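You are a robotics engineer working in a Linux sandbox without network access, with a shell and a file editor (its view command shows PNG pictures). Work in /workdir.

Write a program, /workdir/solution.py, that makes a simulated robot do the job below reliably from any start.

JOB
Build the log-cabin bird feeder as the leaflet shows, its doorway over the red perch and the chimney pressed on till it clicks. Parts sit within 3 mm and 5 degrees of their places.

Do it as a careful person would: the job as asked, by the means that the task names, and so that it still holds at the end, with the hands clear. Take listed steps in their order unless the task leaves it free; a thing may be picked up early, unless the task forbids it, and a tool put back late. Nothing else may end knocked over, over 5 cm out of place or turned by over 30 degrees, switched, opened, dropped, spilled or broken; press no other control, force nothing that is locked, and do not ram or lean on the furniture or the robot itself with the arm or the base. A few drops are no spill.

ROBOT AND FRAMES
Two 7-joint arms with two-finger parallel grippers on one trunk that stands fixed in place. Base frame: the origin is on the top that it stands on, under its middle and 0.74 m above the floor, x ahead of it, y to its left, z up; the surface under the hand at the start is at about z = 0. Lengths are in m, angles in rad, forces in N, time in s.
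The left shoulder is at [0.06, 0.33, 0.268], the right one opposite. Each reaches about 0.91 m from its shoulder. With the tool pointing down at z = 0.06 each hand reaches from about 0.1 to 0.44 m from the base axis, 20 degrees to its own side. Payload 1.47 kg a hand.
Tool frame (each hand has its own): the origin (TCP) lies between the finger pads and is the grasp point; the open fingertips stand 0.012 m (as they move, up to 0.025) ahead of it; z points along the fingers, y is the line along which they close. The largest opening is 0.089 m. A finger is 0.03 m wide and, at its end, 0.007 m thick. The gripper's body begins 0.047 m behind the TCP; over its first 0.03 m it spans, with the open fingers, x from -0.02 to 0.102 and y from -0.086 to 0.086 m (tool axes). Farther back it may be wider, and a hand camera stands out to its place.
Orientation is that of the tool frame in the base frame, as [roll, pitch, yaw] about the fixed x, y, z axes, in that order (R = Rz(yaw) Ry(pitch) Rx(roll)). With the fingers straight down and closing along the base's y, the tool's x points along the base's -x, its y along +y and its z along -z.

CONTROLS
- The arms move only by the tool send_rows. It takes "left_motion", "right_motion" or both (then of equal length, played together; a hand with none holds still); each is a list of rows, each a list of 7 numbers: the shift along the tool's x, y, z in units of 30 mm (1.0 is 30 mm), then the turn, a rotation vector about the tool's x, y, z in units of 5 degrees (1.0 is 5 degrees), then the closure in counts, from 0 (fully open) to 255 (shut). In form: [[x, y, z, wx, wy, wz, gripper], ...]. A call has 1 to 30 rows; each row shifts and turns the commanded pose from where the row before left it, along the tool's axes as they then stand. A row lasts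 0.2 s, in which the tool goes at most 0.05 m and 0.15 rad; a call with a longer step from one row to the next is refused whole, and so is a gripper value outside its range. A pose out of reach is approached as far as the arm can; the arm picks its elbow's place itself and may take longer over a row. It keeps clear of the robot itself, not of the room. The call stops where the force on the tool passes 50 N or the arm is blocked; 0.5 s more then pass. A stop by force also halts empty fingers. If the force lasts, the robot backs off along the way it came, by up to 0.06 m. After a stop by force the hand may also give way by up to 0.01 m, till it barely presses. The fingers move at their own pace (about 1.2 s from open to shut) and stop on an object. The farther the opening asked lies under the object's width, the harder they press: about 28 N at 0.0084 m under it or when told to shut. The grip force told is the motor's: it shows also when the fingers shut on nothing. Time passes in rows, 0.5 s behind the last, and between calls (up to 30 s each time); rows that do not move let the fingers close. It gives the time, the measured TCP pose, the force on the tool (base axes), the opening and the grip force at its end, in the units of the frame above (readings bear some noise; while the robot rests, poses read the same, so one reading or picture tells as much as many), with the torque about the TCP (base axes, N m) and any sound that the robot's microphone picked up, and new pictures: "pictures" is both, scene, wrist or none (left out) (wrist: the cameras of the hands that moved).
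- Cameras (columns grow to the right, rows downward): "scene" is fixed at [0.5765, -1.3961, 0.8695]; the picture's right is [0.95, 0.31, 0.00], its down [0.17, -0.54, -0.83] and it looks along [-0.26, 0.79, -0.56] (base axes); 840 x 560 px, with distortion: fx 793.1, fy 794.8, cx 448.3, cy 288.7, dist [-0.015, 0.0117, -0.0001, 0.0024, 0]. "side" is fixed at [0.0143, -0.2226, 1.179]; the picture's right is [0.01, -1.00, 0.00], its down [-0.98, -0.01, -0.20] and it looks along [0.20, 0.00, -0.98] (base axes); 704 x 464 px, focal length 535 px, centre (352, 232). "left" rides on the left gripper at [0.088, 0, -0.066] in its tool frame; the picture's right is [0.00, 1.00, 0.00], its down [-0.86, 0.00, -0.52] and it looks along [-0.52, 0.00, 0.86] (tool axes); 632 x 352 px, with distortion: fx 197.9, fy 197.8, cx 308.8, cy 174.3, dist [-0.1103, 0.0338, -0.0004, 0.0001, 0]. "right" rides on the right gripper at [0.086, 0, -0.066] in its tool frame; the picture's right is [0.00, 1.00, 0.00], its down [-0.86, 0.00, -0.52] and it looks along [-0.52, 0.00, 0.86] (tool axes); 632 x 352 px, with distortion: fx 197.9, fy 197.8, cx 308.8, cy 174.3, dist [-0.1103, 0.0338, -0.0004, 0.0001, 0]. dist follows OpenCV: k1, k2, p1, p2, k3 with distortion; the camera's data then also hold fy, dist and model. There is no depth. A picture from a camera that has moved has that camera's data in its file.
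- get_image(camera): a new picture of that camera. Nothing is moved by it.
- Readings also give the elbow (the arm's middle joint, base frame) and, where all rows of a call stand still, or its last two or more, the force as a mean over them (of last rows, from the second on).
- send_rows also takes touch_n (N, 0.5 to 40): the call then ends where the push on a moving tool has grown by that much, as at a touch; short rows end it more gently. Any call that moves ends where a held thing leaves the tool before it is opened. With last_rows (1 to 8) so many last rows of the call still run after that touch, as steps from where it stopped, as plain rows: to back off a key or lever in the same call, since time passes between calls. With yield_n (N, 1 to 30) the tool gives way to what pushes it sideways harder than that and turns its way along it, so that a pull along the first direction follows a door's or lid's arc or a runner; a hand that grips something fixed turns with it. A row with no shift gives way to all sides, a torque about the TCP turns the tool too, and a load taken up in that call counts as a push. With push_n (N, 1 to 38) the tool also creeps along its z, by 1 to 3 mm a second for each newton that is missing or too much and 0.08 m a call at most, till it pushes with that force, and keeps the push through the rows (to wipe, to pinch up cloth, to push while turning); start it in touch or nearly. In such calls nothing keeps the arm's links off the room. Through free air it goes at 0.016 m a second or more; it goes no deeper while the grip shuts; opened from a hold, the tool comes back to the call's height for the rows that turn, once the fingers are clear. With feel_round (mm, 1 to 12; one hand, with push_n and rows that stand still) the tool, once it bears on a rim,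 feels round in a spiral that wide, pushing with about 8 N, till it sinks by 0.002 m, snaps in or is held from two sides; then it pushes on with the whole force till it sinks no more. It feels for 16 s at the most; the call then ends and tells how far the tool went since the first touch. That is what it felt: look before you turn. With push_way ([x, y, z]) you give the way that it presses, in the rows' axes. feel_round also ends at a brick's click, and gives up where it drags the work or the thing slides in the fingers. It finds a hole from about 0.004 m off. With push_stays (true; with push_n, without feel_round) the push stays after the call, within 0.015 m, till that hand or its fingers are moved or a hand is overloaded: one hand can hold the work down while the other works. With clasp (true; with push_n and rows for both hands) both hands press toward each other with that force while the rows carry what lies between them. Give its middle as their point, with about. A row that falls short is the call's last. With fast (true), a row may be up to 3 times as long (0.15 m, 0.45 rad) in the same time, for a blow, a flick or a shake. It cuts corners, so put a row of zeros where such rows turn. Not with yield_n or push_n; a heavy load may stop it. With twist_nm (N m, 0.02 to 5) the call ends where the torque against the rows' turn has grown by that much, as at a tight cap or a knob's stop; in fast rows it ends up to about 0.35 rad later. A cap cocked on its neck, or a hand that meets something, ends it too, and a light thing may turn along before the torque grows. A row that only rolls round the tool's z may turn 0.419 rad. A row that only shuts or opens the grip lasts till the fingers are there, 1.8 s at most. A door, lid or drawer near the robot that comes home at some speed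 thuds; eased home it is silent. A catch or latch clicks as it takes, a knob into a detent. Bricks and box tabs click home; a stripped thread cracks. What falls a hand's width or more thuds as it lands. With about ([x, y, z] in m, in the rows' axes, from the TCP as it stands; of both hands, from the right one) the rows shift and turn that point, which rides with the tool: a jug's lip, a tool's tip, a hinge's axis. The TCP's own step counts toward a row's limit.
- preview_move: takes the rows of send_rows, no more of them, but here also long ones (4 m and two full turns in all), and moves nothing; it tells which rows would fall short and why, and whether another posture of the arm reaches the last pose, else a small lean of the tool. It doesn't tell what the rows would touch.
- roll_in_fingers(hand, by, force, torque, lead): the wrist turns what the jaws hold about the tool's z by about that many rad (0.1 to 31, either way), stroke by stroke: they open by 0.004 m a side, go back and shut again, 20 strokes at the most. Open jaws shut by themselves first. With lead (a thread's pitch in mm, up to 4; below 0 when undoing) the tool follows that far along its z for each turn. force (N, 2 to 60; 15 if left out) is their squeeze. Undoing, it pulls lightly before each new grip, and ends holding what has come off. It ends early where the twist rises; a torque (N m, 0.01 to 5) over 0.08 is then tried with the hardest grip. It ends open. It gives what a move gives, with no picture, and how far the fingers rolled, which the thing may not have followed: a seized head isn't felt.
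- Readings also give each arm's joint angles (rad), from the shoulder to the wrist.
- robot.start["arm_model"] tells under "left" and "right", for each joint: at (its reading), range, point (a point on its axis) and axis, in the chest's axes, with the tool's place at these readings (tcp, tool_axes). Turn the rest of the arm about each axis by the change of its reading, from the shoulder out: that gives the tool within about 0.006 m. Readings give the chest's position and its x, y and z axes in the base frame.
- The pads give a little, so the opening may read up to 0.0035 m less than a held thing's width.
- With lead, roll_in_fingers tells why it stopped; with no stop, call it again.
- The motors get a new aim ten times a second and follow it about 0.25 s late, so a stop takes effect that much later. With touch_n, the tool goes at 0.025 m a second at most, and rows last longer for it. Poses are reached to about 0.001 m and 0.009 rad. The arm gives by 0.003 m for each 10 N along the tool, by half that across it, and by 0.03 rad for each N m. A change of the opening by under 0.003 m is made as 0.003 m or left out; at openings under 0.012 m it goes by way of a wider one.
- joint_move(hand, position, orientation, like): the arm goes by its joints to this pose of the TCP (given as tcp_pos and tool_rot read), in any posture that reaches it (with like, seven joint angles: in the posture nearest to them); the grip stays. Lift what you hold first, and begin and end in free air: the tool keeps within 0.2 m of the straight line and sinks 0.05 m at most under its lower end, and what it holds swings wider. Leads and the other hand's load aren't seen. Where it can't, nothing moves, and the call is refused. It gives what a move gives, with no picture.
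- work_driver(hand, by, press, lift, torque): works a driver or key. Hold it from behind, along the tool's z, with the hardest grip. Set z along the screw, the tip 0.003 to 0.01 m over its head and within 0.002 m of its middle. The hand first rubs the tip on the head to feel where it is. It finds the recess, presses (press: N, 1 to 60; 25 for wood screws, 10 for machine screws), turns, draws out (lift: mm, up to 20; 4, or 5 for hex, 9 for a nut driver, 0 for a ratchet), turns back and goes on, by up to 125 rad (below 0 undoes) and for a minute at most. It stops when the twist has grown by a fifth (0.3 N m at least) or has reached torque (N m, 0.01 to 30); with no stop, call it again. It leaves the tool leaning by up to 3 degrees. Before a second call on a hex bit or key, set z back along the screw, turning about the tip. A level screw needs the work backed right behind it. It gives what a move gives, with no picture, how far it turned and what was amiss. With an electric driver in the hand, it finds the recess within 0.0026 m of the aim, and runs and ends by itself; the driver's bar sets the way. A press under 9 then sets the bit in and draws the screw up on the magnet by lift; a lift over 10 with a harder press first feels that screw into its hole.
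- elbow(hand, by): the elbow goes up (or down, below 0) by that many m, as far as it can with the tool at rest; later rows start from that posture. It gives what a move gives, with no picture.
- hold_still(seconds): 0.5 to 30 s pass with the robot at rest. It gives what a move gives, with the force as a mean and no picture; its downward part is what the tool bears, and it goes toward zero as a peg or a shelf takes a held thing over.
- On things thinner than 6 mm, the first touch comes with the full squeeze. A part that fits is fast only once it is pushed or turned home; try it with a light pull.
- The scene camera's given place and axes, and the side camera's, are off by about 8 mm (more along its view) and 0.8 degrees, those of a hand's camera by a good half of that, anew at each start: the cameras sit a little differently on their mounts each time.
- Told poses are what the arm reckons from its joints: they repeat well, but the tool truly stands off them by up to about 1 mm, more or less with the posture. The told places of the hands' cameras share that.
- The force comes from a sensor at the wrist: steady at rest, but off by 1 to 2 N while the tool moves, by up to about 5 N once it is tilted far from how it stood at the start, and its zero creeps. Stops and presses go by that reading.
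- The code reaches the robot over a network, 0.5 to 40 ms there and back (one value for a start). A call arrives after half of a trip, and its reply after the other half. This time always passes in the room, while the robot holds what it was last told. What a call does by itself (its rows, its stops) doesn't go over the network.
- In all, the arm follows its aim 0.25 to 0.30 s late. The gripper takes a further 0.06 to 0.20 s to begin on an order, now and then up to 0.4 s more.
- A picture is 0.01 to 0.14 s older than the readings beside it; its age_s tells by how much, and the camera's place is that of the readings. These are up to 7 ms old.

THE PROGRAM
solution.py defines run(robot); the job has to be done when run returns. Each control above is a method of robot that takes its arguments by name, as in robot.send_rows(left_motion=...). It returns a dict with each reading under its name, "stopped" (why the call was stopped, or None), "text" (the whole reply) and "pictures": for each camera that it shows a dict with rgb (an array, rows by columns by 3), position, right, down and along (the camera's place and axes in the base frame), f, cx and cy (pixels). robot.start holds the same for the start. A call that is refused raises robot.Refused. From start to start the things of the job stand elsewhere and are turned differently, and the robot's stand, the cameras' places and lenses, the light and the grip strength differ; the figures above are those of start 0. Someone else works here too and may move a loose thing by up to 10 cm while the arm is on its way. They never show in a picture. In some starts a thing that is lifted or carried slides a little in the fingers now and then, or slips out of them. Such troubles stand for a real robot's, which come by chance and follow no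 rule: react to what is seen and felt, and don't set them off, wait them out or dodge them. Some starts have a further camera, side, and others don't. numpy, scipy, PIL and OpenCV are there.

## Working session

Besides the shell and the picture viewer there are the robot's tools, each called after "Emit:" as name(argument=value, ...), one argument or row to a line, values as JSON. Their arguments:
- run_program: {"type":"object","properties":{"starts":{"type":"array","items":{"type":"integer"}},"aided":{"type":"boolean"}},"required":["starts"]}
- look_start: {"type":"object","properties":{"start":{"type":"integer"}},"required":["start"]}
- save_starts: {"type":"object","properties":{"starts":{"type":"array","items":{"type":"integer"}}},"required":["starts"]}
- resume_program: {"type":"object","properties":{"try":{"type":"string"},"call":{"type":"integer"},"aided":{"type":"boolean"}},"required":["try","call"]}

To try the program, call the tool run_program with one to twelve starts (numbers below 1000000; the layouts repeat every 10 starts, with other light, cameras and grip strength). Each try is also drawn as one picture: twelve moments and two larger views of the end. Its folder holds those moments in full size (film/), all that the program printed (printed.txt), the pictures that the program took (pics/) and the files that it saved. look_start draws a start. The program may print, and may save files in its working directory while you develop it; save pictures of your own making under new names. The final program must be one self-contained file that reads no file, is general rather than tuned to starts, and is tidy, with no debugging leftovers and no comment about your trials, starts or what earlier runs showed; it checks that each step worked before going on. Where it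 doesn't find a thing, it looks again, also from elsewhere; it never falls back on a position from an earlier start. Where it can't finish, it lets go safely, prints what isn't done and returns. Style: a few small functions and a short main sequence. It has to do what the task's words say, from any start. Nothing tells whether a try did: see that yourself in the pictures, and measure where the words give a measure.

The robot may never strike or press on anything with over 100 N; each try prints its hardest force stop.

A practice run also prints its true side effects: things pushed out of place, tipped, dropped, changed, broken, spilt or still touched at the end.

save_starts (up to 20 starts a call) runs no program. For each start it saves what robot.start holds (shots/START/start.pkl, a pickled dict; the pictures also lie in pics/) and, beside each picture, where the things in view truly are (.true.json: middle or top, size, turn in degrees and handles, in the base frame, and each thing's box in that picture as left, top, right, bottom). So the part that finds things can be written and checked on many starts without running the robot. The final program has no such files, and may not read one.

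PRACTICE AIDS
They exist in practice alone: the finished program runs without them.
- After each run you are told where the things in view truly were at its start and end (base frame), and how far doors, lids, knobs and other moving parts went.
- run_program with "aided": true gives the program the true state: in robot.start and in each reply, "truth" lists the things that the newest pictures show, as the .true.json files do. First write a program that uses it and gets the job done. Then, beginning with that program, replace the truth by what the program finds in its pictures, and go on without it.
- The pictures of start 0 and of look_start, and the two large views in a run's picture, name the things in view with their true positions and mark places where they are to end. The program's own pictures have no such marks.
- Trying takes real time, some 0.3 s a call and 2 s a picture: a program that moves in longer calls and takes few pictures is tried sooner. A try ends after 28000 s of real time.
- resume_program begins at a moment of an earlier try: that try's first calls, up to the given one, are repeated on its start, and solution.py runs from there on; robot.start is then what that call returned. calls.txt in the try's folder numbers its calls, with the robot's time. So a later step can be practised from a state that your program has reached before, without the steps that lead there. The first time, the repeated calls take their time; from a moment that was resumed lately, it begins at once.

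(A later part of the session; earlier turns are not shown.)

```bash
cd /workdir && cat dev/job.py | head -520
```

```text
from arm import *  # DEV


# ---------------------------------------------------------------- the bench

PARKED = {"left": tool(0.3, 0.2, 0.28, -np.pi / 2), "right": tool(0.42, -0.62, 0.3, -1.0)}
ROBOT_BODY = Shape(round_body(0, 0, (0.047, 0), (0.047, 0.07)), box((-0.1, 0.07), (-0.03, 0.03), (0.06, 0.11)),
                   *(round_body(x, y, (0.065, 0), (0.065, 0.3)) for x, y in SHOULDERS.values()), spacing=0.02)
CELLS = box(np.arange(-0.2, 0.8, 0.01), np.arange(-1.0, 0.6, 0.01), [0])
HANDY_HEADING = -0.4
GRASP_ROOM, RELEASE_ROOM = 0.012, 0.008


def clearance(shape, pose, others):
    """About how near a shape comes to the others, each a (shape, pose); below zero where they meet."""
    nearest = 0.1
    for other, place in others:
        if norm(place[:2, 3] - pose[:2, 3]) < 0.4 or other is ROBOT_BODY:
            between = inv(place) @ pose
            nearest = min(nearest, other.distance(apply(between, shape.points)).min(),
                          shape.distance(apply(inv(between), other.points)).min())
    return nearest


class Bench:
    """The arms, and what is known about the things on the table."""

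    def __init__(self, robot):
        self.arms = {side: Arm(robot, side) for side in SHOULDERS}
        self.floor, self.loose, self.seated = None, [], []  # seated parts are posed in the floor's frame
        self.lost = None                                    # where a part was last, if it has to be found again
        self.clear = np.zeros(len(CELLS), bool)             # the cells seen to be table, with at most known parts on it

    @property
    def building(self):
        if self.floor is None:
            return []
        return [Part(FLOOR, self.floor)] + [Part(part.kind, self.floor @ part.pose) for part in self.seated]

    def empty(self, seats):
        return [seat for seat in seats if not any(part.pose is seat for part in self.seated)]

    def spare(self, kind):
        return [part for part in self.loose if part.kind is kind]

    def missing(self, kind):
        """How many parts of a kind are neither seated nor known to lie about."""
        return max(0, sum(len(self.empty(seats)) for other, _, seats in STEPS if other is kind) - len(self.spare(kind)))

    def obstacles(self, but=None):
        parts = [part for part in self.loose + self.building if part is not but]
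        return [(ROBOT_BODY, np.eye(4))] + [(part.kind.shape, part.pose) for part in parts]

    def table_room(self, points):
        """How far each point lies inside the stretch seen to be table or known parts; below zero outside it."""
        clear = self.clear.reshape(100, 160)
        row, column = np.rint((points - CELLS[0])[:, :2] / 0.01).astype(int).T
        return 0.01 * (distance_transform_edt(clear) - distance_transform_edt(~clear))[row.clip(0, 99), column.clip(0, 159)]

    def unknown(self, points):
        """The share of the points that lie over or next to anything but table and known parts."""
        return (self.table_room(points) < 0.021).sum() / max(len(points), 1)

    def awkwardness(self, pose, gap, but=None):
        """How poorly a pose suits the hand: for want of room there and on the way up, or for its heading."""
        points = apply(pose, hand(gap).points)
        if points[:, 2].min() < 0:
            return np.inf
        room = min(clearance(hand(gap), raised(pose, by), self.obstacles(but)) for by in (0, 0.02))
        if room < -0.002:
            return np.inf
        unknown = self.unknown(points[points[:, 2] < 0.14])
        return 100 * max(0, 0.005 - room) + 3 * unknown + 0.05 * abs(wrapped(yaw_of(pose) - HANDY_HEADING))

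    def above(self, arm, pose, room=0.02):
        """The pose over this one in which the hand and its load pass over everything."""
        top = max([PEG_TOP] + [part.points[:, 2].max() for part in self.building + self.loose])
        points = np.vstack([hand(arm.gap).points, arm.load.points]) if arm.load else hand(0.03).points
        return raised(pose, max(0, top + room - apply(pose, points)[:, 2].min()))

    def way(self, arm, pose):
        """Poses that lead up, over everything and wide of the robot's body, and down to a pose."""
        start, end = self.above(arm, arm.aim), self.above(arm, pose)
        across = [self.above(arm, step) for step in arm.between(start, end, 0.075)]
        for step, post in product(across, (*SHOULDERS.values(), (0, 0))):
            keep = min(0.26, *(norm(last[:2, 3] - post) + norm(last[:2, 3] - step[:2, 3]) / 2 for last in (start, end)))
            step[:2, 3] = post + (step[:2, 3] - post) * max(1, keep / norm(step[:2, 3] - post))
        return [start, *across, pose]

    def travel(self, arm, pose):
        return arm.move(*self.way(arm, pose))

    def reachable(self, arm, pose):
        """Whether the arm can travel to a pose, keeping well away from the other hand and forearm."""
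        way, other = self.way(arm, pose), self.arms[OTHER_SIDE[arm.side]].forearm
        apart = min(norm(apply(step, HAND_SPINE)[:, None] - other, axis=2).min() for step in way[1:])
        return apart > 0.17 and arm.reaches(*way)

    def easiest(self, arm, options):
        """Of options that begin with a cost and a tool pose, the cheapest in reach."""
        usable = sorted((option for option in options if option[0] < np.inf), key=lambda option: option[0])
        return next((option for option in usable if self.reachable(arm, option[1])), None)

    def straighten(self, arm):
        """Gets an empty arm out of a cramped posture, high over its parking place."""
        if arm.cramped:
            TRACE("cramped", arm.read("joint angles"))  # DEV
            home = raised(PARKED[arm.side], 0.07)
            self.travel(arm, home)
            arm.move(raised(arm.aim, home[2, 3] - arm.aim[2, 3]))
            arm.unwind(home)

    def park(self, arm):
        """Takes an arm out of the other one's way; tells whether it is there."""
        for _ in range(3):
            if norm(arm.pose[:3, 3] - PARKED[arm.side][:3, 3]) < 0.03 or self.travel(arm, PARKED[arm.side]):
                return True
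            self.straighten(arm)
        return False

    def use(self, side):
        if not self.park(self.arms[OTHER_SIDE[side]]):
            raise Trouble(f"the {OTHER_SIDE[side]} arm can't be moved out of the way")
        return self.arms[side]

    def note(self, view, kinds=LOOSE_KINDS, middle=None, radius=0.36):
        """Brings the list of loose parts up to date with a view."""
        middle = view.pose[:2, 3] if middle is None else middle
        fixed = self.building + [part for part in self.loose if not part.stands]
        seen = [part for part in find(view, kinds, middle, radius) if not any(part.overlaps(other) for other in fixed)]
        others = [seen_again(view, old) for old in self.loose if not any(old.overlaps(new) for new in seen)]
        self.loose = seen + [part for part in others if part]
        self.clear |= view.likeness("table", CELLS) > 0.7
        for part in seen + self.building[:1]:
            self.clear |= part.distance(CELLS + (0, 0, 0.01)) < 0.04
        TRACE("seen", seen, self.loose)  # DEV


# ---------------------------------------------------------------- looking

LOOKOUTS = {
    "left": [tool(x, y, 0.28, -np.pi / 2, 0.3) for x, y in ((0.27, 0.2), (0.27, 0.05), (0.3, -0.15), (0.38, 0.25), (0.2, -0.05))],
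    "right": [tool(x, y, 0.28, -np.pi / 2, 0.2) for x, y in ((0.29, -0.62), (0.29, -0.47), (0.3, -0.25), (0.15, -0.65), (0.4, -0.68))],
}
ROUND_THE_FLOOR = [tool(x, y, 0.19, heading, tilt) for x, y, heading, tilt in (
    (-0.04, -0.035, -np.pi / 2, 0.2), (0.05, -0.035, -np.pi / 2, 0.2), (0, -0.07, 0, 0), (0, 0.07, 0, 0), (0, 0.02, 1.27, 0.1))]
SEARCH_SPOTS = box((0.17, 0.42), np.arange(-0.75, 0.3, 0.25), [0])[:, :2]


def find_floor(bench):
    arm = bench.use("left")
    for lookout in LOOKOUTS["left"][2:] + LOOKOUTS["left"][:2]:
        bench.travel(arm, lookout)
        view = arm.look()
        for guess in islice(candidates(view, FLOOR, view.pose[:2, 3], 0.36), 4):
            pose = fit([view], FLOOR.shape, guess, sliding(0.01, 0.1), sweep=4)
            TRACE("first", pose, support([view], FLOOR.shape, pose))  # DEV
            if support([view], FLOOR.shape, pose)[0] > 0.3:
                bench.floor = pose
                return
    raise Trouble("the feeder's floor was not found")


def calibrate(bench, arm):
    """Measures the floor's pose and the hand camera's mount from views all round."""
    for _ in range(2):
        views = []
        for pose in ROUND_THE_FLOOR:
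            bench.travel(arm, flat(*bench.floor[:2, 3]) @ pose)
            views.append(arm.look())
        arm.mount, bench.floor = fit_mount(views, FLOOR.shape, bench.floor)
        TRACE("mount", arm, bench.floor, support(views, FLOOR.shape, bench.floor))  # DEV
        if support(views, FLOOR.shape, bench.floor)[0] > 0.55:
            return
    raise Trouble("the feeder's floor could not be measured")


def survey(bench, arm, needs):
    """Looks over the arm's side of the table till it knows of as many parts of each kind as it needs."""
    for count, lookout in enumerate(LOOKOUTS[arm.side]):
        bench.travel(arm, lookout)
        bench.note(arm.look(bench.building))
        if count and all(len(bench.spare(kind)) >= needs.count(kind) for kind in needs):
            return


def measure_building(bench, views):
    """Follows the building, which stands loose and may have been shifted; False if the views gainsay every place."""
    solids = [apply(part.pose, solid) for part in bench.seated for solid in part.kind.shape.solids]
    shape = Shape(*FLOOR.shape.solids, *solids, spacing=0.006)
    if support(views, shape, bench.floor)[1] < 100:
        return True
    shifts = sorted(box(spread(0.09, 7), spread(0.09, 7), (-0.2, 0, 0.2)), key=lambda shift: norm(shift * (1, 1, 0.1)))
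    for x, y, yaw in shifts:
        guess = bench.floor @ flat(x, y, 0, yaw)
        fits = fit(views, shape, guess, sliding(0.003, 0.02)), fit(views, shape, guess, sliding(0.02, 0.2), sweep=14)
        shares = [support(views, shape, pose)[0] + bonus for pose, bonus in zip(fits, (0.03, 0))]
        TRACE("floor", inv(bench.floor) @ fits[np.argmax(shares)], (max(shares), np.argmax(shares)))  # DEV
        if max(shares) > 0.5:
            bench.floor = fits[np.argmax(shares)]
            return True
    return False


def measure_load(arm, view):
    """Measures how the load lies in the fingers, where it may have slid or swung down; tells whether it is seen."""
    shape, pads = arm.load.kind.shape, arm.pose @ frame((0, 0, 0.015))
    within = inv(pads) @ arm.pose @ arm.load.pose
    pose = fit([view], shape, pads @ within, (0.001, 0.001, 0.0003, 0.005, 0.01, 0.01), sweep=0, axes=pads)
    best = support([view], shape, pose)[0] + 0.12
    TRACE("hold", arm.load.kind, inv(pads @ within) @ pose, support([view], shape, pose), pose)  # DEV
    for swing, drop in product(sorted(spread(0.6, 13), key=abs), sorted(np.arange(-0.008, 0.021, 0.004), key=abs)):
        if best > (0.65 if abs(swing) > 0.05 else 0.92):
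            break
        axes = raised(pads, -drop) @ frame(turn=(0, swing, 0))
        slid = fit([view], shape, axes @ within, (0.004, 0.0005, 0.004, 0.01, 0.08, 0.01), sweep=4, axes=axes)
        share = support([view], shape, slid)[0]
        if share > max(best, 0.55):
            best, pose = share, slid
            TRACE("SLID", inv(pads @ within) @ pose, share)  # DEV
    arm.load.pose = inv(arm.pose) @ pose
    view.blockers.append((shape, pose, 0.002))
    return best > 0.55


def in_seat(bench, views, kind, seat):
    """Whether the views show a part of that kind sitting in the seat."""
    place = bench.floor @ seat
    part = Part(kind, fit(views, kind.shape, place, sliding(0.003, 0.03 * bool(kind.period))))
    off = inv(place) @ part.pose
    TRACE("check", kind, off, support(views, kind.shape, part.pose), top_score(views, part))  # DEV
    return (norm(off[:3, 3]) < 0.004 and abs(yaw_of(off)) < 0.06 and top_score(views, part) > 0.7
            and support(views, kind.shape, part.pose)[0] > (0.4 if len(views) == 1 else 0.6))


def look_around(bench, arm, middle):
    """Views of a place from the sides that the arm can get to."""
    outward, views = np.arctan2(*(middle - arm.shoulder)[::-1]), []
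    for heading in outward + np.array((-2.3, -0.8, 0.8, 2.3)):
        bench.straighten(arm)
        poses = [flat(*middle, 0, heading) @ tool(shift, 0, 0.25, 0, tilt) for shift, tilt in ((0.05, 0), (0, 0.2), (0.1, -0.2))]
        pose = bench.easiest(arm, [(0, bench.above(arm, pose, 0.03)) for pose in poses])
        if pose and bench.travel(arm, pose[1]):
            views.append(arm.look())
    return views


def search_around(bench, arm, kind, seats, middle):
    """The parts of a kind around a place that aren't known yet, however they lie; those in seats become known."""
    views = look_around(bench, arm, middle)
    if len(views) < 2:
        return []
    near_building = norm(middle - bench.floor[:2, 3]) < 0.25
    if near_building:
        measure_building(bench, views)
    for view in views:
        view.blockers += [(part.kind.shape, part.pose, 0.001) for part in bench.building]
        bench.note(view, [other for other in LOOSE_KINDS if other is not kind], middle, 0.2)
    for view in views:
        view.blockers += [(part.kind.shape, part.pose, 0.001) for part in bench.loose]
    bench.seated += [Part(kind, seat) for seat in bench.empty(seats) if near_building and in_seat(bench, views, kind, seat)]
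    TRACE("search", kind, middle, len(views), bench)  # DEV
    if not bench.missing(kind):
        return []
    found = find_fallen(views, kind, bench.building + bench.loose, middle, lambda points: bench.table_room(points) > -0.04)
    for part in found: TRACE("found", kind, part.pose, kind.tipped(part.pose), support(views, kind.shape, part.pose))  # DEV
    return found[:bench.missing(kind)]


def search(bench, arm, kind, seats):
    """Finds a part again: first around where it was last, then all over the table."""
    missing = bench.missing(kind)
    for middle in (bench.lost, *sorted(SEARCH_SPOTS, key=lambda spot: norm(spot - bench.lost))):
        found = search_around(bench, arm, kind, seats, middle)
        if found and not found[0].stands and norm(found[0].place - middle) > 0.08:
            found = search_around(bench, arm, kind, seats, found[0].place) or found
        bench.loose += found
        if bench.missing(kind) < max(missing, 1):
            break
    if bench.empty(seats) and not bench.spare(kind):
        raise Trouble(f"no {kind.name} was found")
    bench.lost = None


# ---------------------------------------------------------------- picking up

ROLLING_GAP, DRAGGING_GAP = 0.04, 0.014
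PINCH_TILTS = (0, -0.25, 0.25, -0.45, 0.5, 0.8, 1.1)
ATTITUDES = np.array([tool(0, 0, 0, 0, tilt) for tilt in np.arange(-0.5, 1.11, 0.05)])


def easiest_seat(bench, arm, load, width, seats):
    """The (cost, tool pose, seat, seat turned to suit) that is easiest to get to with a load; None if none is."""
    poses = [(bench.floor @ turned @ inv(load.pose), seat, turned) for seat in seats for turned in turned_alike(load.kind, seat)]
    return bench.easiest(arm, [(bench.awkwardness(pose, width + RELEASE_ROOM), pose, *rest) for pose, *rest in poses])


def usual_grasp(bench, arm, kind, seats):
    """The (part, tool pose) for taking a standing part; one that also suits a seat, if there is any."""
    fallback = None
    for shift, height, tilt in kind.grasps:
        grasp = tool(shift, 0, height, 0, tilt)
        poses = [(turned @ grasp, part) for part in bench.spare(kind) if part.stands
                 for turned in turned_alike(kind, part.pose)]
        best = bench.easiest(arm, [(bench.awkwardness(pose, kind.width + GRASP_ROOM) + norm(part.place - bench.floor[:2, 3]), pose, part)
                                   for pose, part in poses])
        if best and easiest_seat(bench, arm, Part(kind, inv(grasp)), kind.width, seats):
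            return best[2], best[1]
        fallback = fallback or (best and (best[2], best[1]))
    return fallback


def best_attitude(load, width):
    """The (cost, tool pose over the origin) that sets a load down most nearly upright and with the least fall."""
    points = np.vstack([hand(width + RELEASE_ROOM).points, load.points])
    heights = -(ATTITUDES[:, 2, :3] @ points.T).min(1)
    cores = ATTITUDES[:, 2, :3] @ apply(load.pose, (0, 0, load.kind.core)) + heights
    costs = [load.kind.tipped(attitude @ load.pose) for attitude in ATTITUDES] + 40 * cores * (load.kind not in (GABLE, ROOF))
    return costs.min(), raised(ATTITUDES[costs.argmin()], heights[costs.argmin()])


def pinches(part):
    """The (tool pose, width) of each way to pinch a part across its length, or across its axis if it is round."""
    kind = part.kind
    axis = part.pose[:3, 0 if kind.period else 2]
    headings = np.arctan2(axis[1], axis[0]) + np.arange(0, 2 * np.pi, np.pi if abs(axis[2]) < 0.9 else np.pi / 8)
    shifts = spread(0.06, 7) if kind in (LONG_LOG, SHORT_LOG) else (0,)
    for shift, heading, tilt, depth in product(shifts, headings, PINCH_TILTS, (0.006, 0.001)):
        pose = tool(*apply(part.pose, (shift, 0, kind.core)), heading, tilt)
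        x, y, z = apply(inv(pose), part.points).T
        between = y[(np.abs(x) < 0.016) & (z < depth)]
        width = np.ptp(between)
        if width < OPEN - GRASP_ROOM:
            yield pose @ frame((0.007 * np.sin(tilt), between.min() + width / 2, depth - fingertip(width))), width, \
                0.2 * abs(tilt) + 2 * abs(shift) + 30 * (0.006 - depth)


def hover(bench, arm, pose, gap):
    """Brings the hand over a pose, with the fingers that far apart."""
    bench.travel(arm, bench.above(arm, pose))
    arm.set_gap(gap)


def squared(arm, pose):
    """A standing part's pose once the jaws have centred it and turned it square."""
    jaws = flat(*arm.pose[:2, 3], 0, yaw_of(arm.pose))
    return jaws @ flat((inv(jaws) @ pose)[0, 3], 0)


def seen_in_fingers(bench, arm, part):
    """The pose of a part that has just been gripped; None if its ends aren't where they were."""
    view, shape = arm.look(bench.building), part.kind.shape
    if not part.stands:
        return fit([view], shape, part.pose, (0.003,) * 3 + (0.05,) * 3)
    pose = fit([view], shape, squared(arm, part.pose), sliding(0.003, 0.03))
    TRACE("near", part.kind, (inv(part.pose) @ pose)[:2, 3].round(4), support([view], shape.crosswise(), pose), pose)  # DEV
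    if part.kind.period and support([view], shape.crosswise(), pose)[0] < 0.5 - 0.1 * arm.failed_grips:
        return None
    return squared(arm, pose)


def grip(bench, arm, part, pose, width):
    """Takes a part from above with the tool in that pose; tells whether the fingers then hold it."""
    TRACE("grip", part, arm.angles(pose).round(3), width)  # DEV
    arm.move(raised(pose, 0.07 if part.stands else 0.1))
    bench.loose.remove(part)
    if arm.creep(pose) < 0.003:
        arm.set_gap(0)
        seen = seen_in_fingers(bench, arm, part) if abs(arm.gap - width) < (0.0028 if part.stands else 0.008) else None
        if seen is not None:
            arm.load, arm.width, arm.failed_grips = Part(part.kind, inv(arm.pose) @ seen), arm.gap, 0
            return True
        arm.set_gap(width + GRASP_ROOM)
    TRACE("NOGRIP")  # DEV
    bench.lost = part.place
    arm.failed_grips += 1
    return False


def take(bench, arm, part, pose):
    """Tries to pick up a standing part, after a last look at it."""
    kind = part.kind
    TRACE("grasp", part, arm.angles(pose).round(3))  # DEV
    hover(bench, arm, pose, kind.width + GRASP_ROOM)
    bench.note(arm.look(bench.building), middle=part.place, radius=0.16)
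    now = next((now for now in bench.spare(kind) if norm(now.place - part.place) < 0.008), None)
    if not now: TRACE("MOVED")  # DEV
    if now:
        turn = np.arctan(np.tan(yaw_of(now.pose) - yaw_of(part.pose))) if kind.period else 0
        grip(bench, arm, now, flat(*now.place, 0, turn) @ flat(*-part.place) @ pose, kind.width)


def rolling_strokes(bench, log):
    """The (cost, start, end) of strokes across a log on its edge, just too high to touch it once it lies flat."""
    middle = apply(log.pose, (0, 0, log.kind.core))[:2]
    for heading, way in product(yaw_of(log.pose) + np.array((-np.pi / 2, np.pi / 2)), (-1, 1)):
        across = way * np.array((np.cos(heading), np.sin(heading)))
        rolled = [Part(log.kind, flat(*reach * across) @ log.pose) for reach in (0.012, 0.024)]
        if min(clearance(log.kind.shape, part.pose, bench.obstacles(but=log)) for part in rolled) > 0.002:
            start, end = (tool(*middle + reach * across, 0.0227 + fingertip(ROLLING_GAP), heading) for reach in (-0.009, 0.04))
            yield across @ log.pose[:2, 2] + 3 * bench.unknown(rolled[1].points), start, end


def dragging_strokes(bench, part):
    """The (cost, start, end) of strokes that draw a part by its top to where there is room to grip it."""
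    points, others = part.points, bench.obstacles(but=part)
    top = points[points[:, 2] > points[:, 2].max() - 0.002].mean(0)
    foot = points[points[:, 2] < points[:, 2].min() + 0.003]
    plain = [(pose, width) for pose, width, cost in pinches(part) if cost < 0.01]
    for heading in yaw_of(part.pose) + np.arange(0, 2 * np.pi, part.kind.period / 2 or np.pi / 4):
        way = np.array((np.cos(heading), np.sin(heading), 0))
        for reach in np.arange(0.01, 0.125, 0.01):
            shift = frame(reach * way)
            if np.ptp(foot @ way) < 0.5 * top[2] or clearance(part.kind.shape, shift @ part.pose, others) < -0.002:
                break
            cost = min((bench.awkwardness(shift @ pose, width + 2 * GRASP_ROOM, part) for pose, width in plain), default=np.inf)
            cost += 2 * reach + 3 * bench.unknown(apply(shift, points))
            for turn, aside in product((-np.pi / 2, np.pi / 2), (0, -0.008, 0.008)):
                facing = turn + (yaw_of(part.pose) if part.kind.period else heading)
                start = flat(*top, facing) @ tool(aside, 0, fingertip(DRAGGING_GAP) - 0.002, 0)
                yield cost + 10 * abs(aside), start, shift @ start


def stroke(bench, arm, part, strokes, gap, **pressing):
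    """Moves a part under the fingertips by the easiest of the strokes; tells whether there was one."""
    best = bench.easiest(arm, [(cost + sum(bench.awkwardness(pose, gap, part) for pose in ends), *ends)
                               for cost, *ends in strokes if cost < np.inf])
    if best:
        _, start, end = best
        TRACE("stroke", part, arm.angles(start).round(3), arm.angles(end).round(3))  # DEV
        hover(bench, arm, start, gap)
        arm.move(raised(start, 0.03))
        if arm.creep(start, 15) < 0.006:
            arm.move(end, step=0.005, **pressing)
        bench.loose.remove(part)
        bench.lost = end[:2, 3]
    return bool(best)


def best_pinch(bench, arm, part, seats):
    """The (tool pose, width, seats in reach with it) for a part that lies awkwardly; None if there is no room.

    A gable that lies flat can't be stood up on the table, so it goes straight to a seat."""
    options = []
    for pose, width, cost in pinches(part):
        load = Part(part.kind, inv(pose) @ part.pose)
        cost += best_attitude(load, width)[0] + bench.awkwardness(pose, width + GRASP_ROOM)
        direct = part.kind is GABLE and cost < np.inf and width > 0.06 and easiest_seat(bench, arm, load, width, seats)
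        options.append((cost + 10 * (not direct), pose, width, seats if direct else []))
    best = bench.easiest(arm, options)
    return best and best[1:]


def pick(bench, arm, kind, seats):
    """Goes for a part of that kind, fallen ones first; gives the seats that suit the way it is then held."""
    usual = usual_grasp(bench, arm, kind, seats[:1])
    for part in sorted(bench.spare(kind), key=lambda part: part.stands):
        if part.stands and usual:
            take(bench, arm, *usual)
            return seats[:1]
        on_edge = kind in (LONG_LOG, SHORT_LOG) and not part.stands and part.points[:, 2].max() < 0.029
        if on_edge and stroke(bench, arm, part, rolling_strokes(bench, part), ROLLING_GAP, touch_n=20):
            return []
        pinch = best_pinch(bench, arm, part, seats)
        if pinch:
            pose, width, suited = pinch
            hover(bench, arm, pose, width + GRASP_ROOM)
            if grip(bench, arm, part, pose, width):
                arm.creep(raised(arm.aim, 0.03), 10)
            return suited
    if any(stroke(bench, arm, part, dragging_strokes(bench, part), DRAGGING_GAP, push_n=5) for part in bench.spare(kind)):
        return []
    raise Trouble(f"the {kind.name} lies where it can't be picked up")


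# ---------------------------------------------------------------- putting down

NUDGES = [(reach * np.cos(way), reach * np.sin(way)) for reach in (0.0012, 0.0022) for way in np.radians((180, 0, 120, 300, 240, 60))]


def sink(arm, goal, forces=(4, 6, 6, 8, 8, 8)):
    """Lowers the load for as long as it keeps going; tells how far above the goal it stays."""
    left = np.inf
    for force in forces:
        before, left = left, arm.creep(raised(goal, -0.004), force) - 0.004
        if left < 0.0015 or before - left < 0.001:
            break
    return left


def work_in(arm, goal):
    """Lowers the load to the goal; tells whether it got there, or at least well onto its pegs.

    Where it catches, it is tried a little to all sides; where it only drags on the pegs, it is pushed harder."""
    threaded = max(0.003, PEG_TOP - 0.01 - (goal @ arm.load.pose)[2, 3] if arm.load.kind is not CUP else 0)
    left = sink(arm, goal)
    for nudge in NUDGES:
        if left < threaded:
            break
        TRACE("nudge", np.array(nudge), left)  # DEV
        beside = flat(*apply(flat(0, 0, 0, yaw_of(goal)), (*nudge, 0))) @ goal
        arm.move(raised(arm.aim, 0.003), raised(beside, left + 0.003))
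        left = sink(arm, beside)
    if 0.003 <= left < threaded:
        TRACE("firm", left)  # DEV
        left = sink(arm, raised(arm.aim, goal[2, 3] - arm.aim[2, 3]), (12, 14, 16, 16))
    return left < threaded


def release(bench, arm):
    """Lets go of the load and rises clear of it; a leaning hand first draws back from under it."""
    back = arm.aim @ frame((0, 0, -0.03 * (abs(arm.aim[2, 1]) > 0.2)))
    clear = raised(back, max(0.06, bench.above(arm, back)[2, 3] - back[2, 3]))
    arm.set_gap(arm.width + RELEASE_ROOM)
    arm.move(back, clear)


def line_up(bench, arm, seat):
    """Measures the load and the building from three places over a seat; tells whether that worked."""
    views, over = [], bench.above(arm, bench.floor @ seat @ inv(arm.load.pose))
```

```bash
cd /workdir && sed -n 520,700p dev/job.py; cat dev/arm.py
```

```text
    views, over = [], bench.above(arm, bench.floor @ seat @ inv(arm.load.pose))
    for aside in (-0.035, 0.035, 0):
        bench.travel(arm, over @ frame((0, aside, 0)))
        views.append(arm.look())
        seen = measure_load(arm, views[-1])
    return measure_building(bench, views) and seen


def put(bench, arm, seats):
    """Brings the load to one of the seats and lets go of it there; gives that seat, or None."""
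    for _ in range(3):
        arm.move(bench.above(arm, arm.aim), step=0.025)
        measure_load(arm, arm.look())
        choice = easiest_seat(bench, arm, arm.load, arm.width, seats)
        if not choice or not line_up(bench, arm, choice[3]):
            break
        goal = bench.floor @ choice[3] @ inv(arm.load.pose)
        entry = raised(goal, max(0, bench.above(arm, goal, 0.006)[2, 3] - goal[2, 3]))
        if bench.awkwardness(goal, arm.width + RELEASE_ROOM) < np.inf and arm.move(entry) and work_in(arm, goal):
            TRACE("seated", inv(bench.floor @ choice[3]) @ arm.pose @ arm.load.pose)  # DEV
            release(bench, arm)
            return choice[2]
        TRACE("miss", arm.pose[2, 3] - goal[2, 3])  # DEV
    return None


def set_down(bench, arm):
    """Sets the load down as upright as can be, on the nearest free piece of table where it is easy to take again."""
    arm.move(bench.above(arm, arm.aim))
    load, (_, attitude) = arm.load, best_attitude(arm.load, arm.width)
    spots = box(np.arange(0.1, 0.5, 0.02), np.arange(-0.8, 0.3, 0.02), yaw_of(arm.aim) + np.radians(np.arange(-135, 181, 45)))
    outward = norm(spots[:, :2] - arm.shoulder, axis=1)
    spots = spots[(outward > 0.27) & (outward < 0.55)]
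    for x, y, heading in sorted(spots, key=lambda spot: norm((spot - (*arm.aim[:2, 3], yaw_of(arm.aim))) * (1, 1, 0.05))):
        goal = flat(x, y, 0, heading) @ attitude
        part = Part(load.kind, goal @ load.pose)
        if bench.unknown(part.points) == 0 and clearance(load.kind.shape, part.pose, bench.obstacles()) > 0.04 \
                and bench.awkwardness(raised(goal, 0.001), arm.width + RELEASE_ROOM) < 0.3 and bench.reachable(arm, goal):
            TRACE("setdown", load.kind, part.pose, arm.angles(goal).round(3))  # DEV
            bench.travel(arm, raised(goal, 0.06))
            sink(arm, goal, (3, 4))
            release(bench, arm)
            bench.lost = part.place
            return
    raise Trouble(f"there is no free spot for the {load.kind.name}")


def check_seat(bench, arm, kind, seat):
    """Makes sure by sight that the part has stayed in its seat."""
    view = arm.look(bench.building)
    if in_seat(bench, [view], kind, seat):
        bench.seated.append(Part(kind, seat))
        del view.blockers[1:]
        measure_building(bench, [view])
    else:
        bench.lost = (bench.floor @ seat)[:2, 3]


def press_chimney(bench, arm):
    """Presses on the chimney with the shut fingertips, ever harder, till it clicks."""
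    top = tool(*apply(bench.building[-1].pose, (0, 0, CHIMNEY_TOP + fingertip(0))), HANDY_HEADING)
    bench.travel(arm, raised(top, 0.025))
    arm.set_gap(0)
    arm.creep(raised(top, -0.005), 3)
    for force in (12, 22, 30, 38, 38):
        if not arm.heard_snap:
            arm.send([[0] * 6 + [arm.closure]] * 10, push_n=force)
    arm.aim = arm.pose
    arm.move(raised(top, 0.05))
    if not arm.heard_snap:
        raise Trouble("the chimney did not click")


# ---------------------------------------------------------------- the job

def along_x(course):
    return [flat(0, y, PLATE_TOP + course * COURSE) for y in (PEG_Y, -PEG_Y)]


def along_y(course, *xs):
    return [flat(x, 0, PLATE_TOP + course * COURSE, np.pi / 2) for x in xs]


ROOF_SEAT = 0.126
STEPS = (  # the leaflet's order: the part, the hand for it, and its seats in the floor's frame
    (CUP, "left", [flat(0, 0, PLATE_TOP)]),
    (LONG_LOG, "left", along_y(0, -PEG_X, PEG_X)),
    (SHORT_LOG, "right", along_x(1)),
    (BLOCK, "left", [flat(-PEG_X, 0) @ seat for seat in along_x(2)[::-1]]),
    (LONG_LOG, "left", along_y(2, PEG_X)),
    (SHORT_LOG, "right", along_x(3)),
    (LONG_LOG, "left", along_y(4, -PEG_X, PEG_X)),
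    (GABLE, "right", along_x(5)),
    (ROOF, "right", [flat(0, 0, ROOF_SEAT, np.pi / 2)]),
    (CHIMNEY, "left", [flat(0, 0, ROOF_SEAT + RIDGE_TOP)]),
)


def try_part(bench, arm, kind, seats):
    """Takes one part to a seat or, if it lies awkwardly, a step nearer to that."""
    bench.straighten(arm)
    suited = pick(bench, arm, kind, seats)
    if arm.load:
        seat = put(bench, arm, suited)
        if seat is None:
            set_down(bench, arm)
        else:
            check_seat(bench, arm, kind, seat)


def fill(bench, arm, kind, seats):
    """Fills the seats of one step of the leaflet with one hand."""
    for _ in range(16):
        if bench.lost is None and not bench.spare(kind):
            survey(bench, arm, [kind])
            bench.lost = None if bench.spare(kind) else arm.pose[:2, 3]
        if bench.lost is not None:
            search(bench, arm, kind, seats)
        try:
            if bench.empty(seats) and bench.spare(kind):
                TRACE("step", kind, bench.empty(seats)[0])  # DEV
                try_part(bench, arm, kind, bench.empty(seats))
        except Dropped:
            TRACE("DROPPED")  # DEV
            bench.lost = arm.pose[:2, 3]
            arm.set_gap(arm.width + RELEASE_ROOM)
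        if not bench.empty(seats):
            return
    raise Trouble(f"the {kind.name} would not go into its place")


def build(bench):
    find_floor(bench)
    for side in ("left", "right"):
        calibrate(bench, bench.use(side))
        survey(bench, bench.arms[side], [kind for kind, hand_for_it, seats in STEPS for _ in seats if hand_for_it == side])
    for kind, side, seats in STEPS:
        try:
            fill(bench, bench.use(side), kind, seats)
        except Trouble:
            TRACE("OTHER ARM")  # DEV
            let_go(bench)
            fill(bench, bench.use(OTHER_SIDE[side]), kind, seats)
    press_chimney(bench, bench.use("left"))


def let_go(bench):
    """Puts down whatever is still held: on a free spot or, failing that, gently on what lies below."""
    for arm in bench.arms.values():
        with suppress(Trouble, Dropped):
            if arm.load:
                set_down(bench, arm)
        with suppress(Dropped):
            if arm.load:
                arm.creep(raised(arm.aim, -arm.aim[2, 3]))
                release(bench, arm)


def run(robot):
    bench = Bench(robot)
    try:
        build(bench)
    except (Trouble, robot.Refused) as trouble:
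        missing = [kind.name for kind, _, seats in STEPS for _ in bench.empty(seats)]
        print(f"Not done: {trouble}. Not in place: {', '.join(missing) or 'nothing'}. The chimney is not pressed home.")
        let_go(bench)
    for arm in bench.arms.values():
        bench.park(arm)
from parts import *  # DEV


# ---------------------------------------------------------------- the arms

OPEN = 0.0888
SHOULDERS, SHOULDER_HEIGHT = {"left": (0.06, 0.33), "right": (0.06, -0.33)}, 0.268
OTHER_SIDE = {"left": "right", "right": "left"}
HAND_SPINE = ((0.08, 0, -0.07), (0, 0, 0), (0, 0, -0.08), (0, 0, -0.16), (0, 0, -0.247))  # camera, TCP, on to the wrist
LONGEST = 0.641  # from the shoulder to the wrist; farther out the elbow may fold the wrong way


class Trouble(Exception):
    """Something that keeps the job from being finished."""


class Dropped(Exception):
    """The load has left the fingers."""


def tool(x, y, z, heading, tilt=0.0, lean=0.0):
    """A tool pose with the fingers down and the camera side toward heading, raised by tilt."""
    return frame((x, y, z), Rotation.from_euler("ZYX", (heading, -tilt, np.pi + lean)).as_rotvec())


def raised(pose, by):
    return flat(0, 0, by) @ pose


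def wrapped(angle):
    return (angle + np.pi) % (2 * np.pi) - np.pi


def fingertip(gap):
    """How far the fingertips stand ahead of the TCP."""
    return 0.055 * np.cos(np.arcsin((gap / 2 - 0.009) / 0.055)) - 0.03


def gripper(gap):
    """The fingers, their links and the body, as solids in the tool's frame."""
    inner, tip = gap / 2, fingertip(gap)
    finger = ((inner, tip), (inner + 0.007, tip), (inner + 0.013, tip - 0.013), (inner + 0.013, tip - 0.04), (inner, tip - 0.04))
    links = ((inner, tip - 0.04), (inner + 0.016, tip - 0.035), (inner + 0.049, tip - 0.062), (0.05, -0.075), (0.014, -0.055))
    jaws = [prism([(side * y, z) for y, z in section], (-0.016, 0.016)) for section in (finger, links) for side in (-1, 1)]
    return *jaws, np.vstack([box((-0.024, 0.024), (-0.04, 0.04), [-0.047]), box((-0.033, 0.033), (-0.05, 0.05), (-0.09, -0.2))])


@lru_cache
def hiding_hand(millimetres):
    """What the hand's own camera can't see through, at that opening."""
    return Shape(*gripper(millimetres / 1000), spacing=1)


@lru_cache
def whole_hand(millimetres):
    """The hand with its camera and wrist, at that opening."""
    side = ((0.073, -0.074), (0.102, -0.06), (0.11, -0.08), (0.085, -0.09))
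    camera = np.array([(x, y, z) for x, z in side for y in (-0.022, 0.022)])
    plug, wrist = box((-0.051, -0.03), (-0.016, 0.016), (-0.113, -0.079)), box((-0.05, 0.05), (-0.05, 0.05), (-0.3, -0.16))
    return Shape(*gripper(millimetres / 1000), camera, plug, wrist, spacing=0.006)


def hand(gap):
    return whole_hand(round(1000 * min(gap, OPEN)))


class Arm:
    def __init__(self, robot, side):
        self.robot, self.side, self.reply = robot, side, robot.start
        self.shoulder = np.array(SHOULDERS[side])
        self.aim, self.closure, self.mount = self.pose, 0, np.eye(4)
        self.heard_snap, self.failed_grips = False, 0
        self.load, self.width = None, 0.0  # the part in the hand, posed in the tool's frame, and its width there

    def read(self, name):
        return self.reply[f"{self.side}_{name}"]

    @property
    def pose(self):
        return frame(self.read("tcp_pos"), Rotation.from_euler("xyz", self.read("tool_rot")).as_rotvec())

    @property
    def gap(self):
        return self.read("finger_gap")

    @property
    def forearm(self):
        """Points along the middle of the hand and on up to the elbow."""
        spine = apply(self.pose, HAND_SPINE)
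        return np.vstack([spine, np.linspace(spine[-1], self.read("elbow"), 6)])

    def angles(self, pose):
        """The arguments of tool() for a pose, with the heading that winds the wrist least."""
        outward = np.arctan2(*(pose[:2, 3] - self.shoulder)[::-1])
        heading = outward + wrapped(yaw_of(pose) - outward)
        return np.array([*pose[:3, 3], heading, np.arcsin(pose[2, 0]), np.arctan2(-pose[2, 1], -pose[2, 2])])

    def stretch(self, pose):
        """How far the wrist is from the shoulder with the tool in that pose."""
        x, y, z = apply(inv(pose), (*self.shoulder, SHOULDER_HEIGHT)) - HAND_SPINE[-1]
        return np.hypot(np.hypot(x, y) - 0.076, z)

    def eased(self, pose):
        """The pose, drawn toward the shoulder as far as it takes to keep the elbow bent."""
        inward = self.shoulder - pose[:2, 3]
        poses = (flat(*share * inward) @ pose for share in np.arange(0, 1, 0.002))
        return next((near for near in poses if self.stretch(near) <= LONGEST), pose)

    def between(self, start, end, step):
        """Poses at most a step apart along the straight way, the last one at its end."""
        a, b = self.angles(start), self.angles(end)
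        count = int(max(norm((b - a)[:3]), np.abs(b - a)[3:].sum() / 3) / step) + 1
        return [tool(*values) for values in np.linspace(a, b, count + 1)[1:]]

    def rows(self, poses, step):
        way = [self.aim]
        for pose in poses:
            way += self.between(way[-1], pose, step)
        way[1:] = map(self.eased, way[1:])
        moves = [inv(a) @ b for a, b in zip(way, way[1:])]
        return [[*map(float, move[:3, 3] / 0.03), *map(float, turn_of(move) / np.radians(5)), self.closure] for move in moves]

    def send(self, rows, **options):
        SABOTAGE(self, rows, options)  # DEV
        self.reply = self.robot.send_rows(**{f"{self.side}_motion": rows}, **options)
        self.heard_snap |= bool(re.search("heard:.*(snap|click)", self.reply["text"]))
        TRACE("send", self, len(rows), options)  # DEV
        if self.load and (self.gap < self.width - 0.006 or "left the tool" in (self.reply["stopped"] or "")):
            self.aim, self.load = self.pose, None
            raise Dropped

    def move(self, *poses, step=0.04, **options):
        """Goes through the poses; tells whether it got to the last one."""
        rows = self.rows(poses, step)
        for first in range(0, len(rows), 30):
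            self.send(rows[first:first + 30], **options)
            if self.reply["stopped"]:
                self.aim = self.pose
                return False
        off = inv(poses[-1]) @ self.pose
        TRACE("off", self, off)  # DEV
        arrived = norm(off[:3, 3]) < 0.004 and norm(turn_of(off)) < 0.04
        self.aim = poses[-1] @ frame(0.4 * off[:3, 3], 0.4 * turn_of(off)) if arrived else self.pose
        return arrived

    def creep(self, pose, force=4):
        """Goes gently up or down to a pose; tells how far above it a touch ended that."""
        if not self.move(pose, step=0.005, touch_n=force):
            self.aim = raised(pose, self.pose[2, 3] - pose[2, 3])
        return self.pose[2, 3] - pose[2, 3]

    def reaches(self, *poses):
        wrist = norm(apply(poses[-1], HAND_SPINE[-1])[:2] - self.shoulder)
        winding = wrapped(yaw_of(poses[-1]) - np.arctan2(*(poses[-1][:2, 3] - self.shoulder)[::-1]))
        rows = self.rows(poses, 0.2)
        if wrist < 0.19 or max(map(self.stretch, poses[-2:])) > LONGEST or abs(winding) > 2.8 or len(rows) > 30:
            return False
        verdict = self.robot.preview_move(**{f"{self.side}_motion": rows})["text"]
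        TRACE("preview", self.angles(poses[-1]).round(3), verdict)  # DEV
        return "fall short" not in verdict

    @property
    def cramped(self):
        """Whether the elbow or the wrist has folded over, or the arm is wound far round."""
        joints = self.read("joint angles")
        return joints[3] < 0.4 or joints[5] < 0 or abs(joints[4]) > 1.6 or abs(joints[2]) > 1.8

    def unwind(self, pose):
        """Goes by the joints to a pose in free air, in a posture like the one at the start."""
        with suppress(self.robot.Refused):
            self.reply = self.robot.joint_move(hand=self.side, position=pose[:3, 3].tolist(),
                                               orientation=Rotation.from_matrix(pose[:3, :3]).as_euler("xyz").tolist(),
                                               like=list(self.robot.start[f"{self.side}_joint angles"]))
            self.aim = self.pose
            TRACE("send", self, 0, "UNWIND " + str(self.read("joint angles")))  # DEV

    def set_gap(self, gap):
        self.load = None
        self.closure = int(round(255 * (1 - min(gap, OPEN) / OPEN)))
        self.send([[0] * 6 + [self.closure]])

    def look(self, parts=()):
        """A picture from the hand's camera, in which the hand and these parts may hide things."""
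        reply = self.robot.get_image(camera=self.side)
        blockers = [(hiding_hand(round(1000 * self.gap)), self.pose, 0.003)]
        TRACE("look", self, parts, reply)  # DEV
        blockers += [(part.kind.shape, part.pose, 0.002) for part in parts]
        return View(reply["pictures"][self.side], self.mount, blockers)
```

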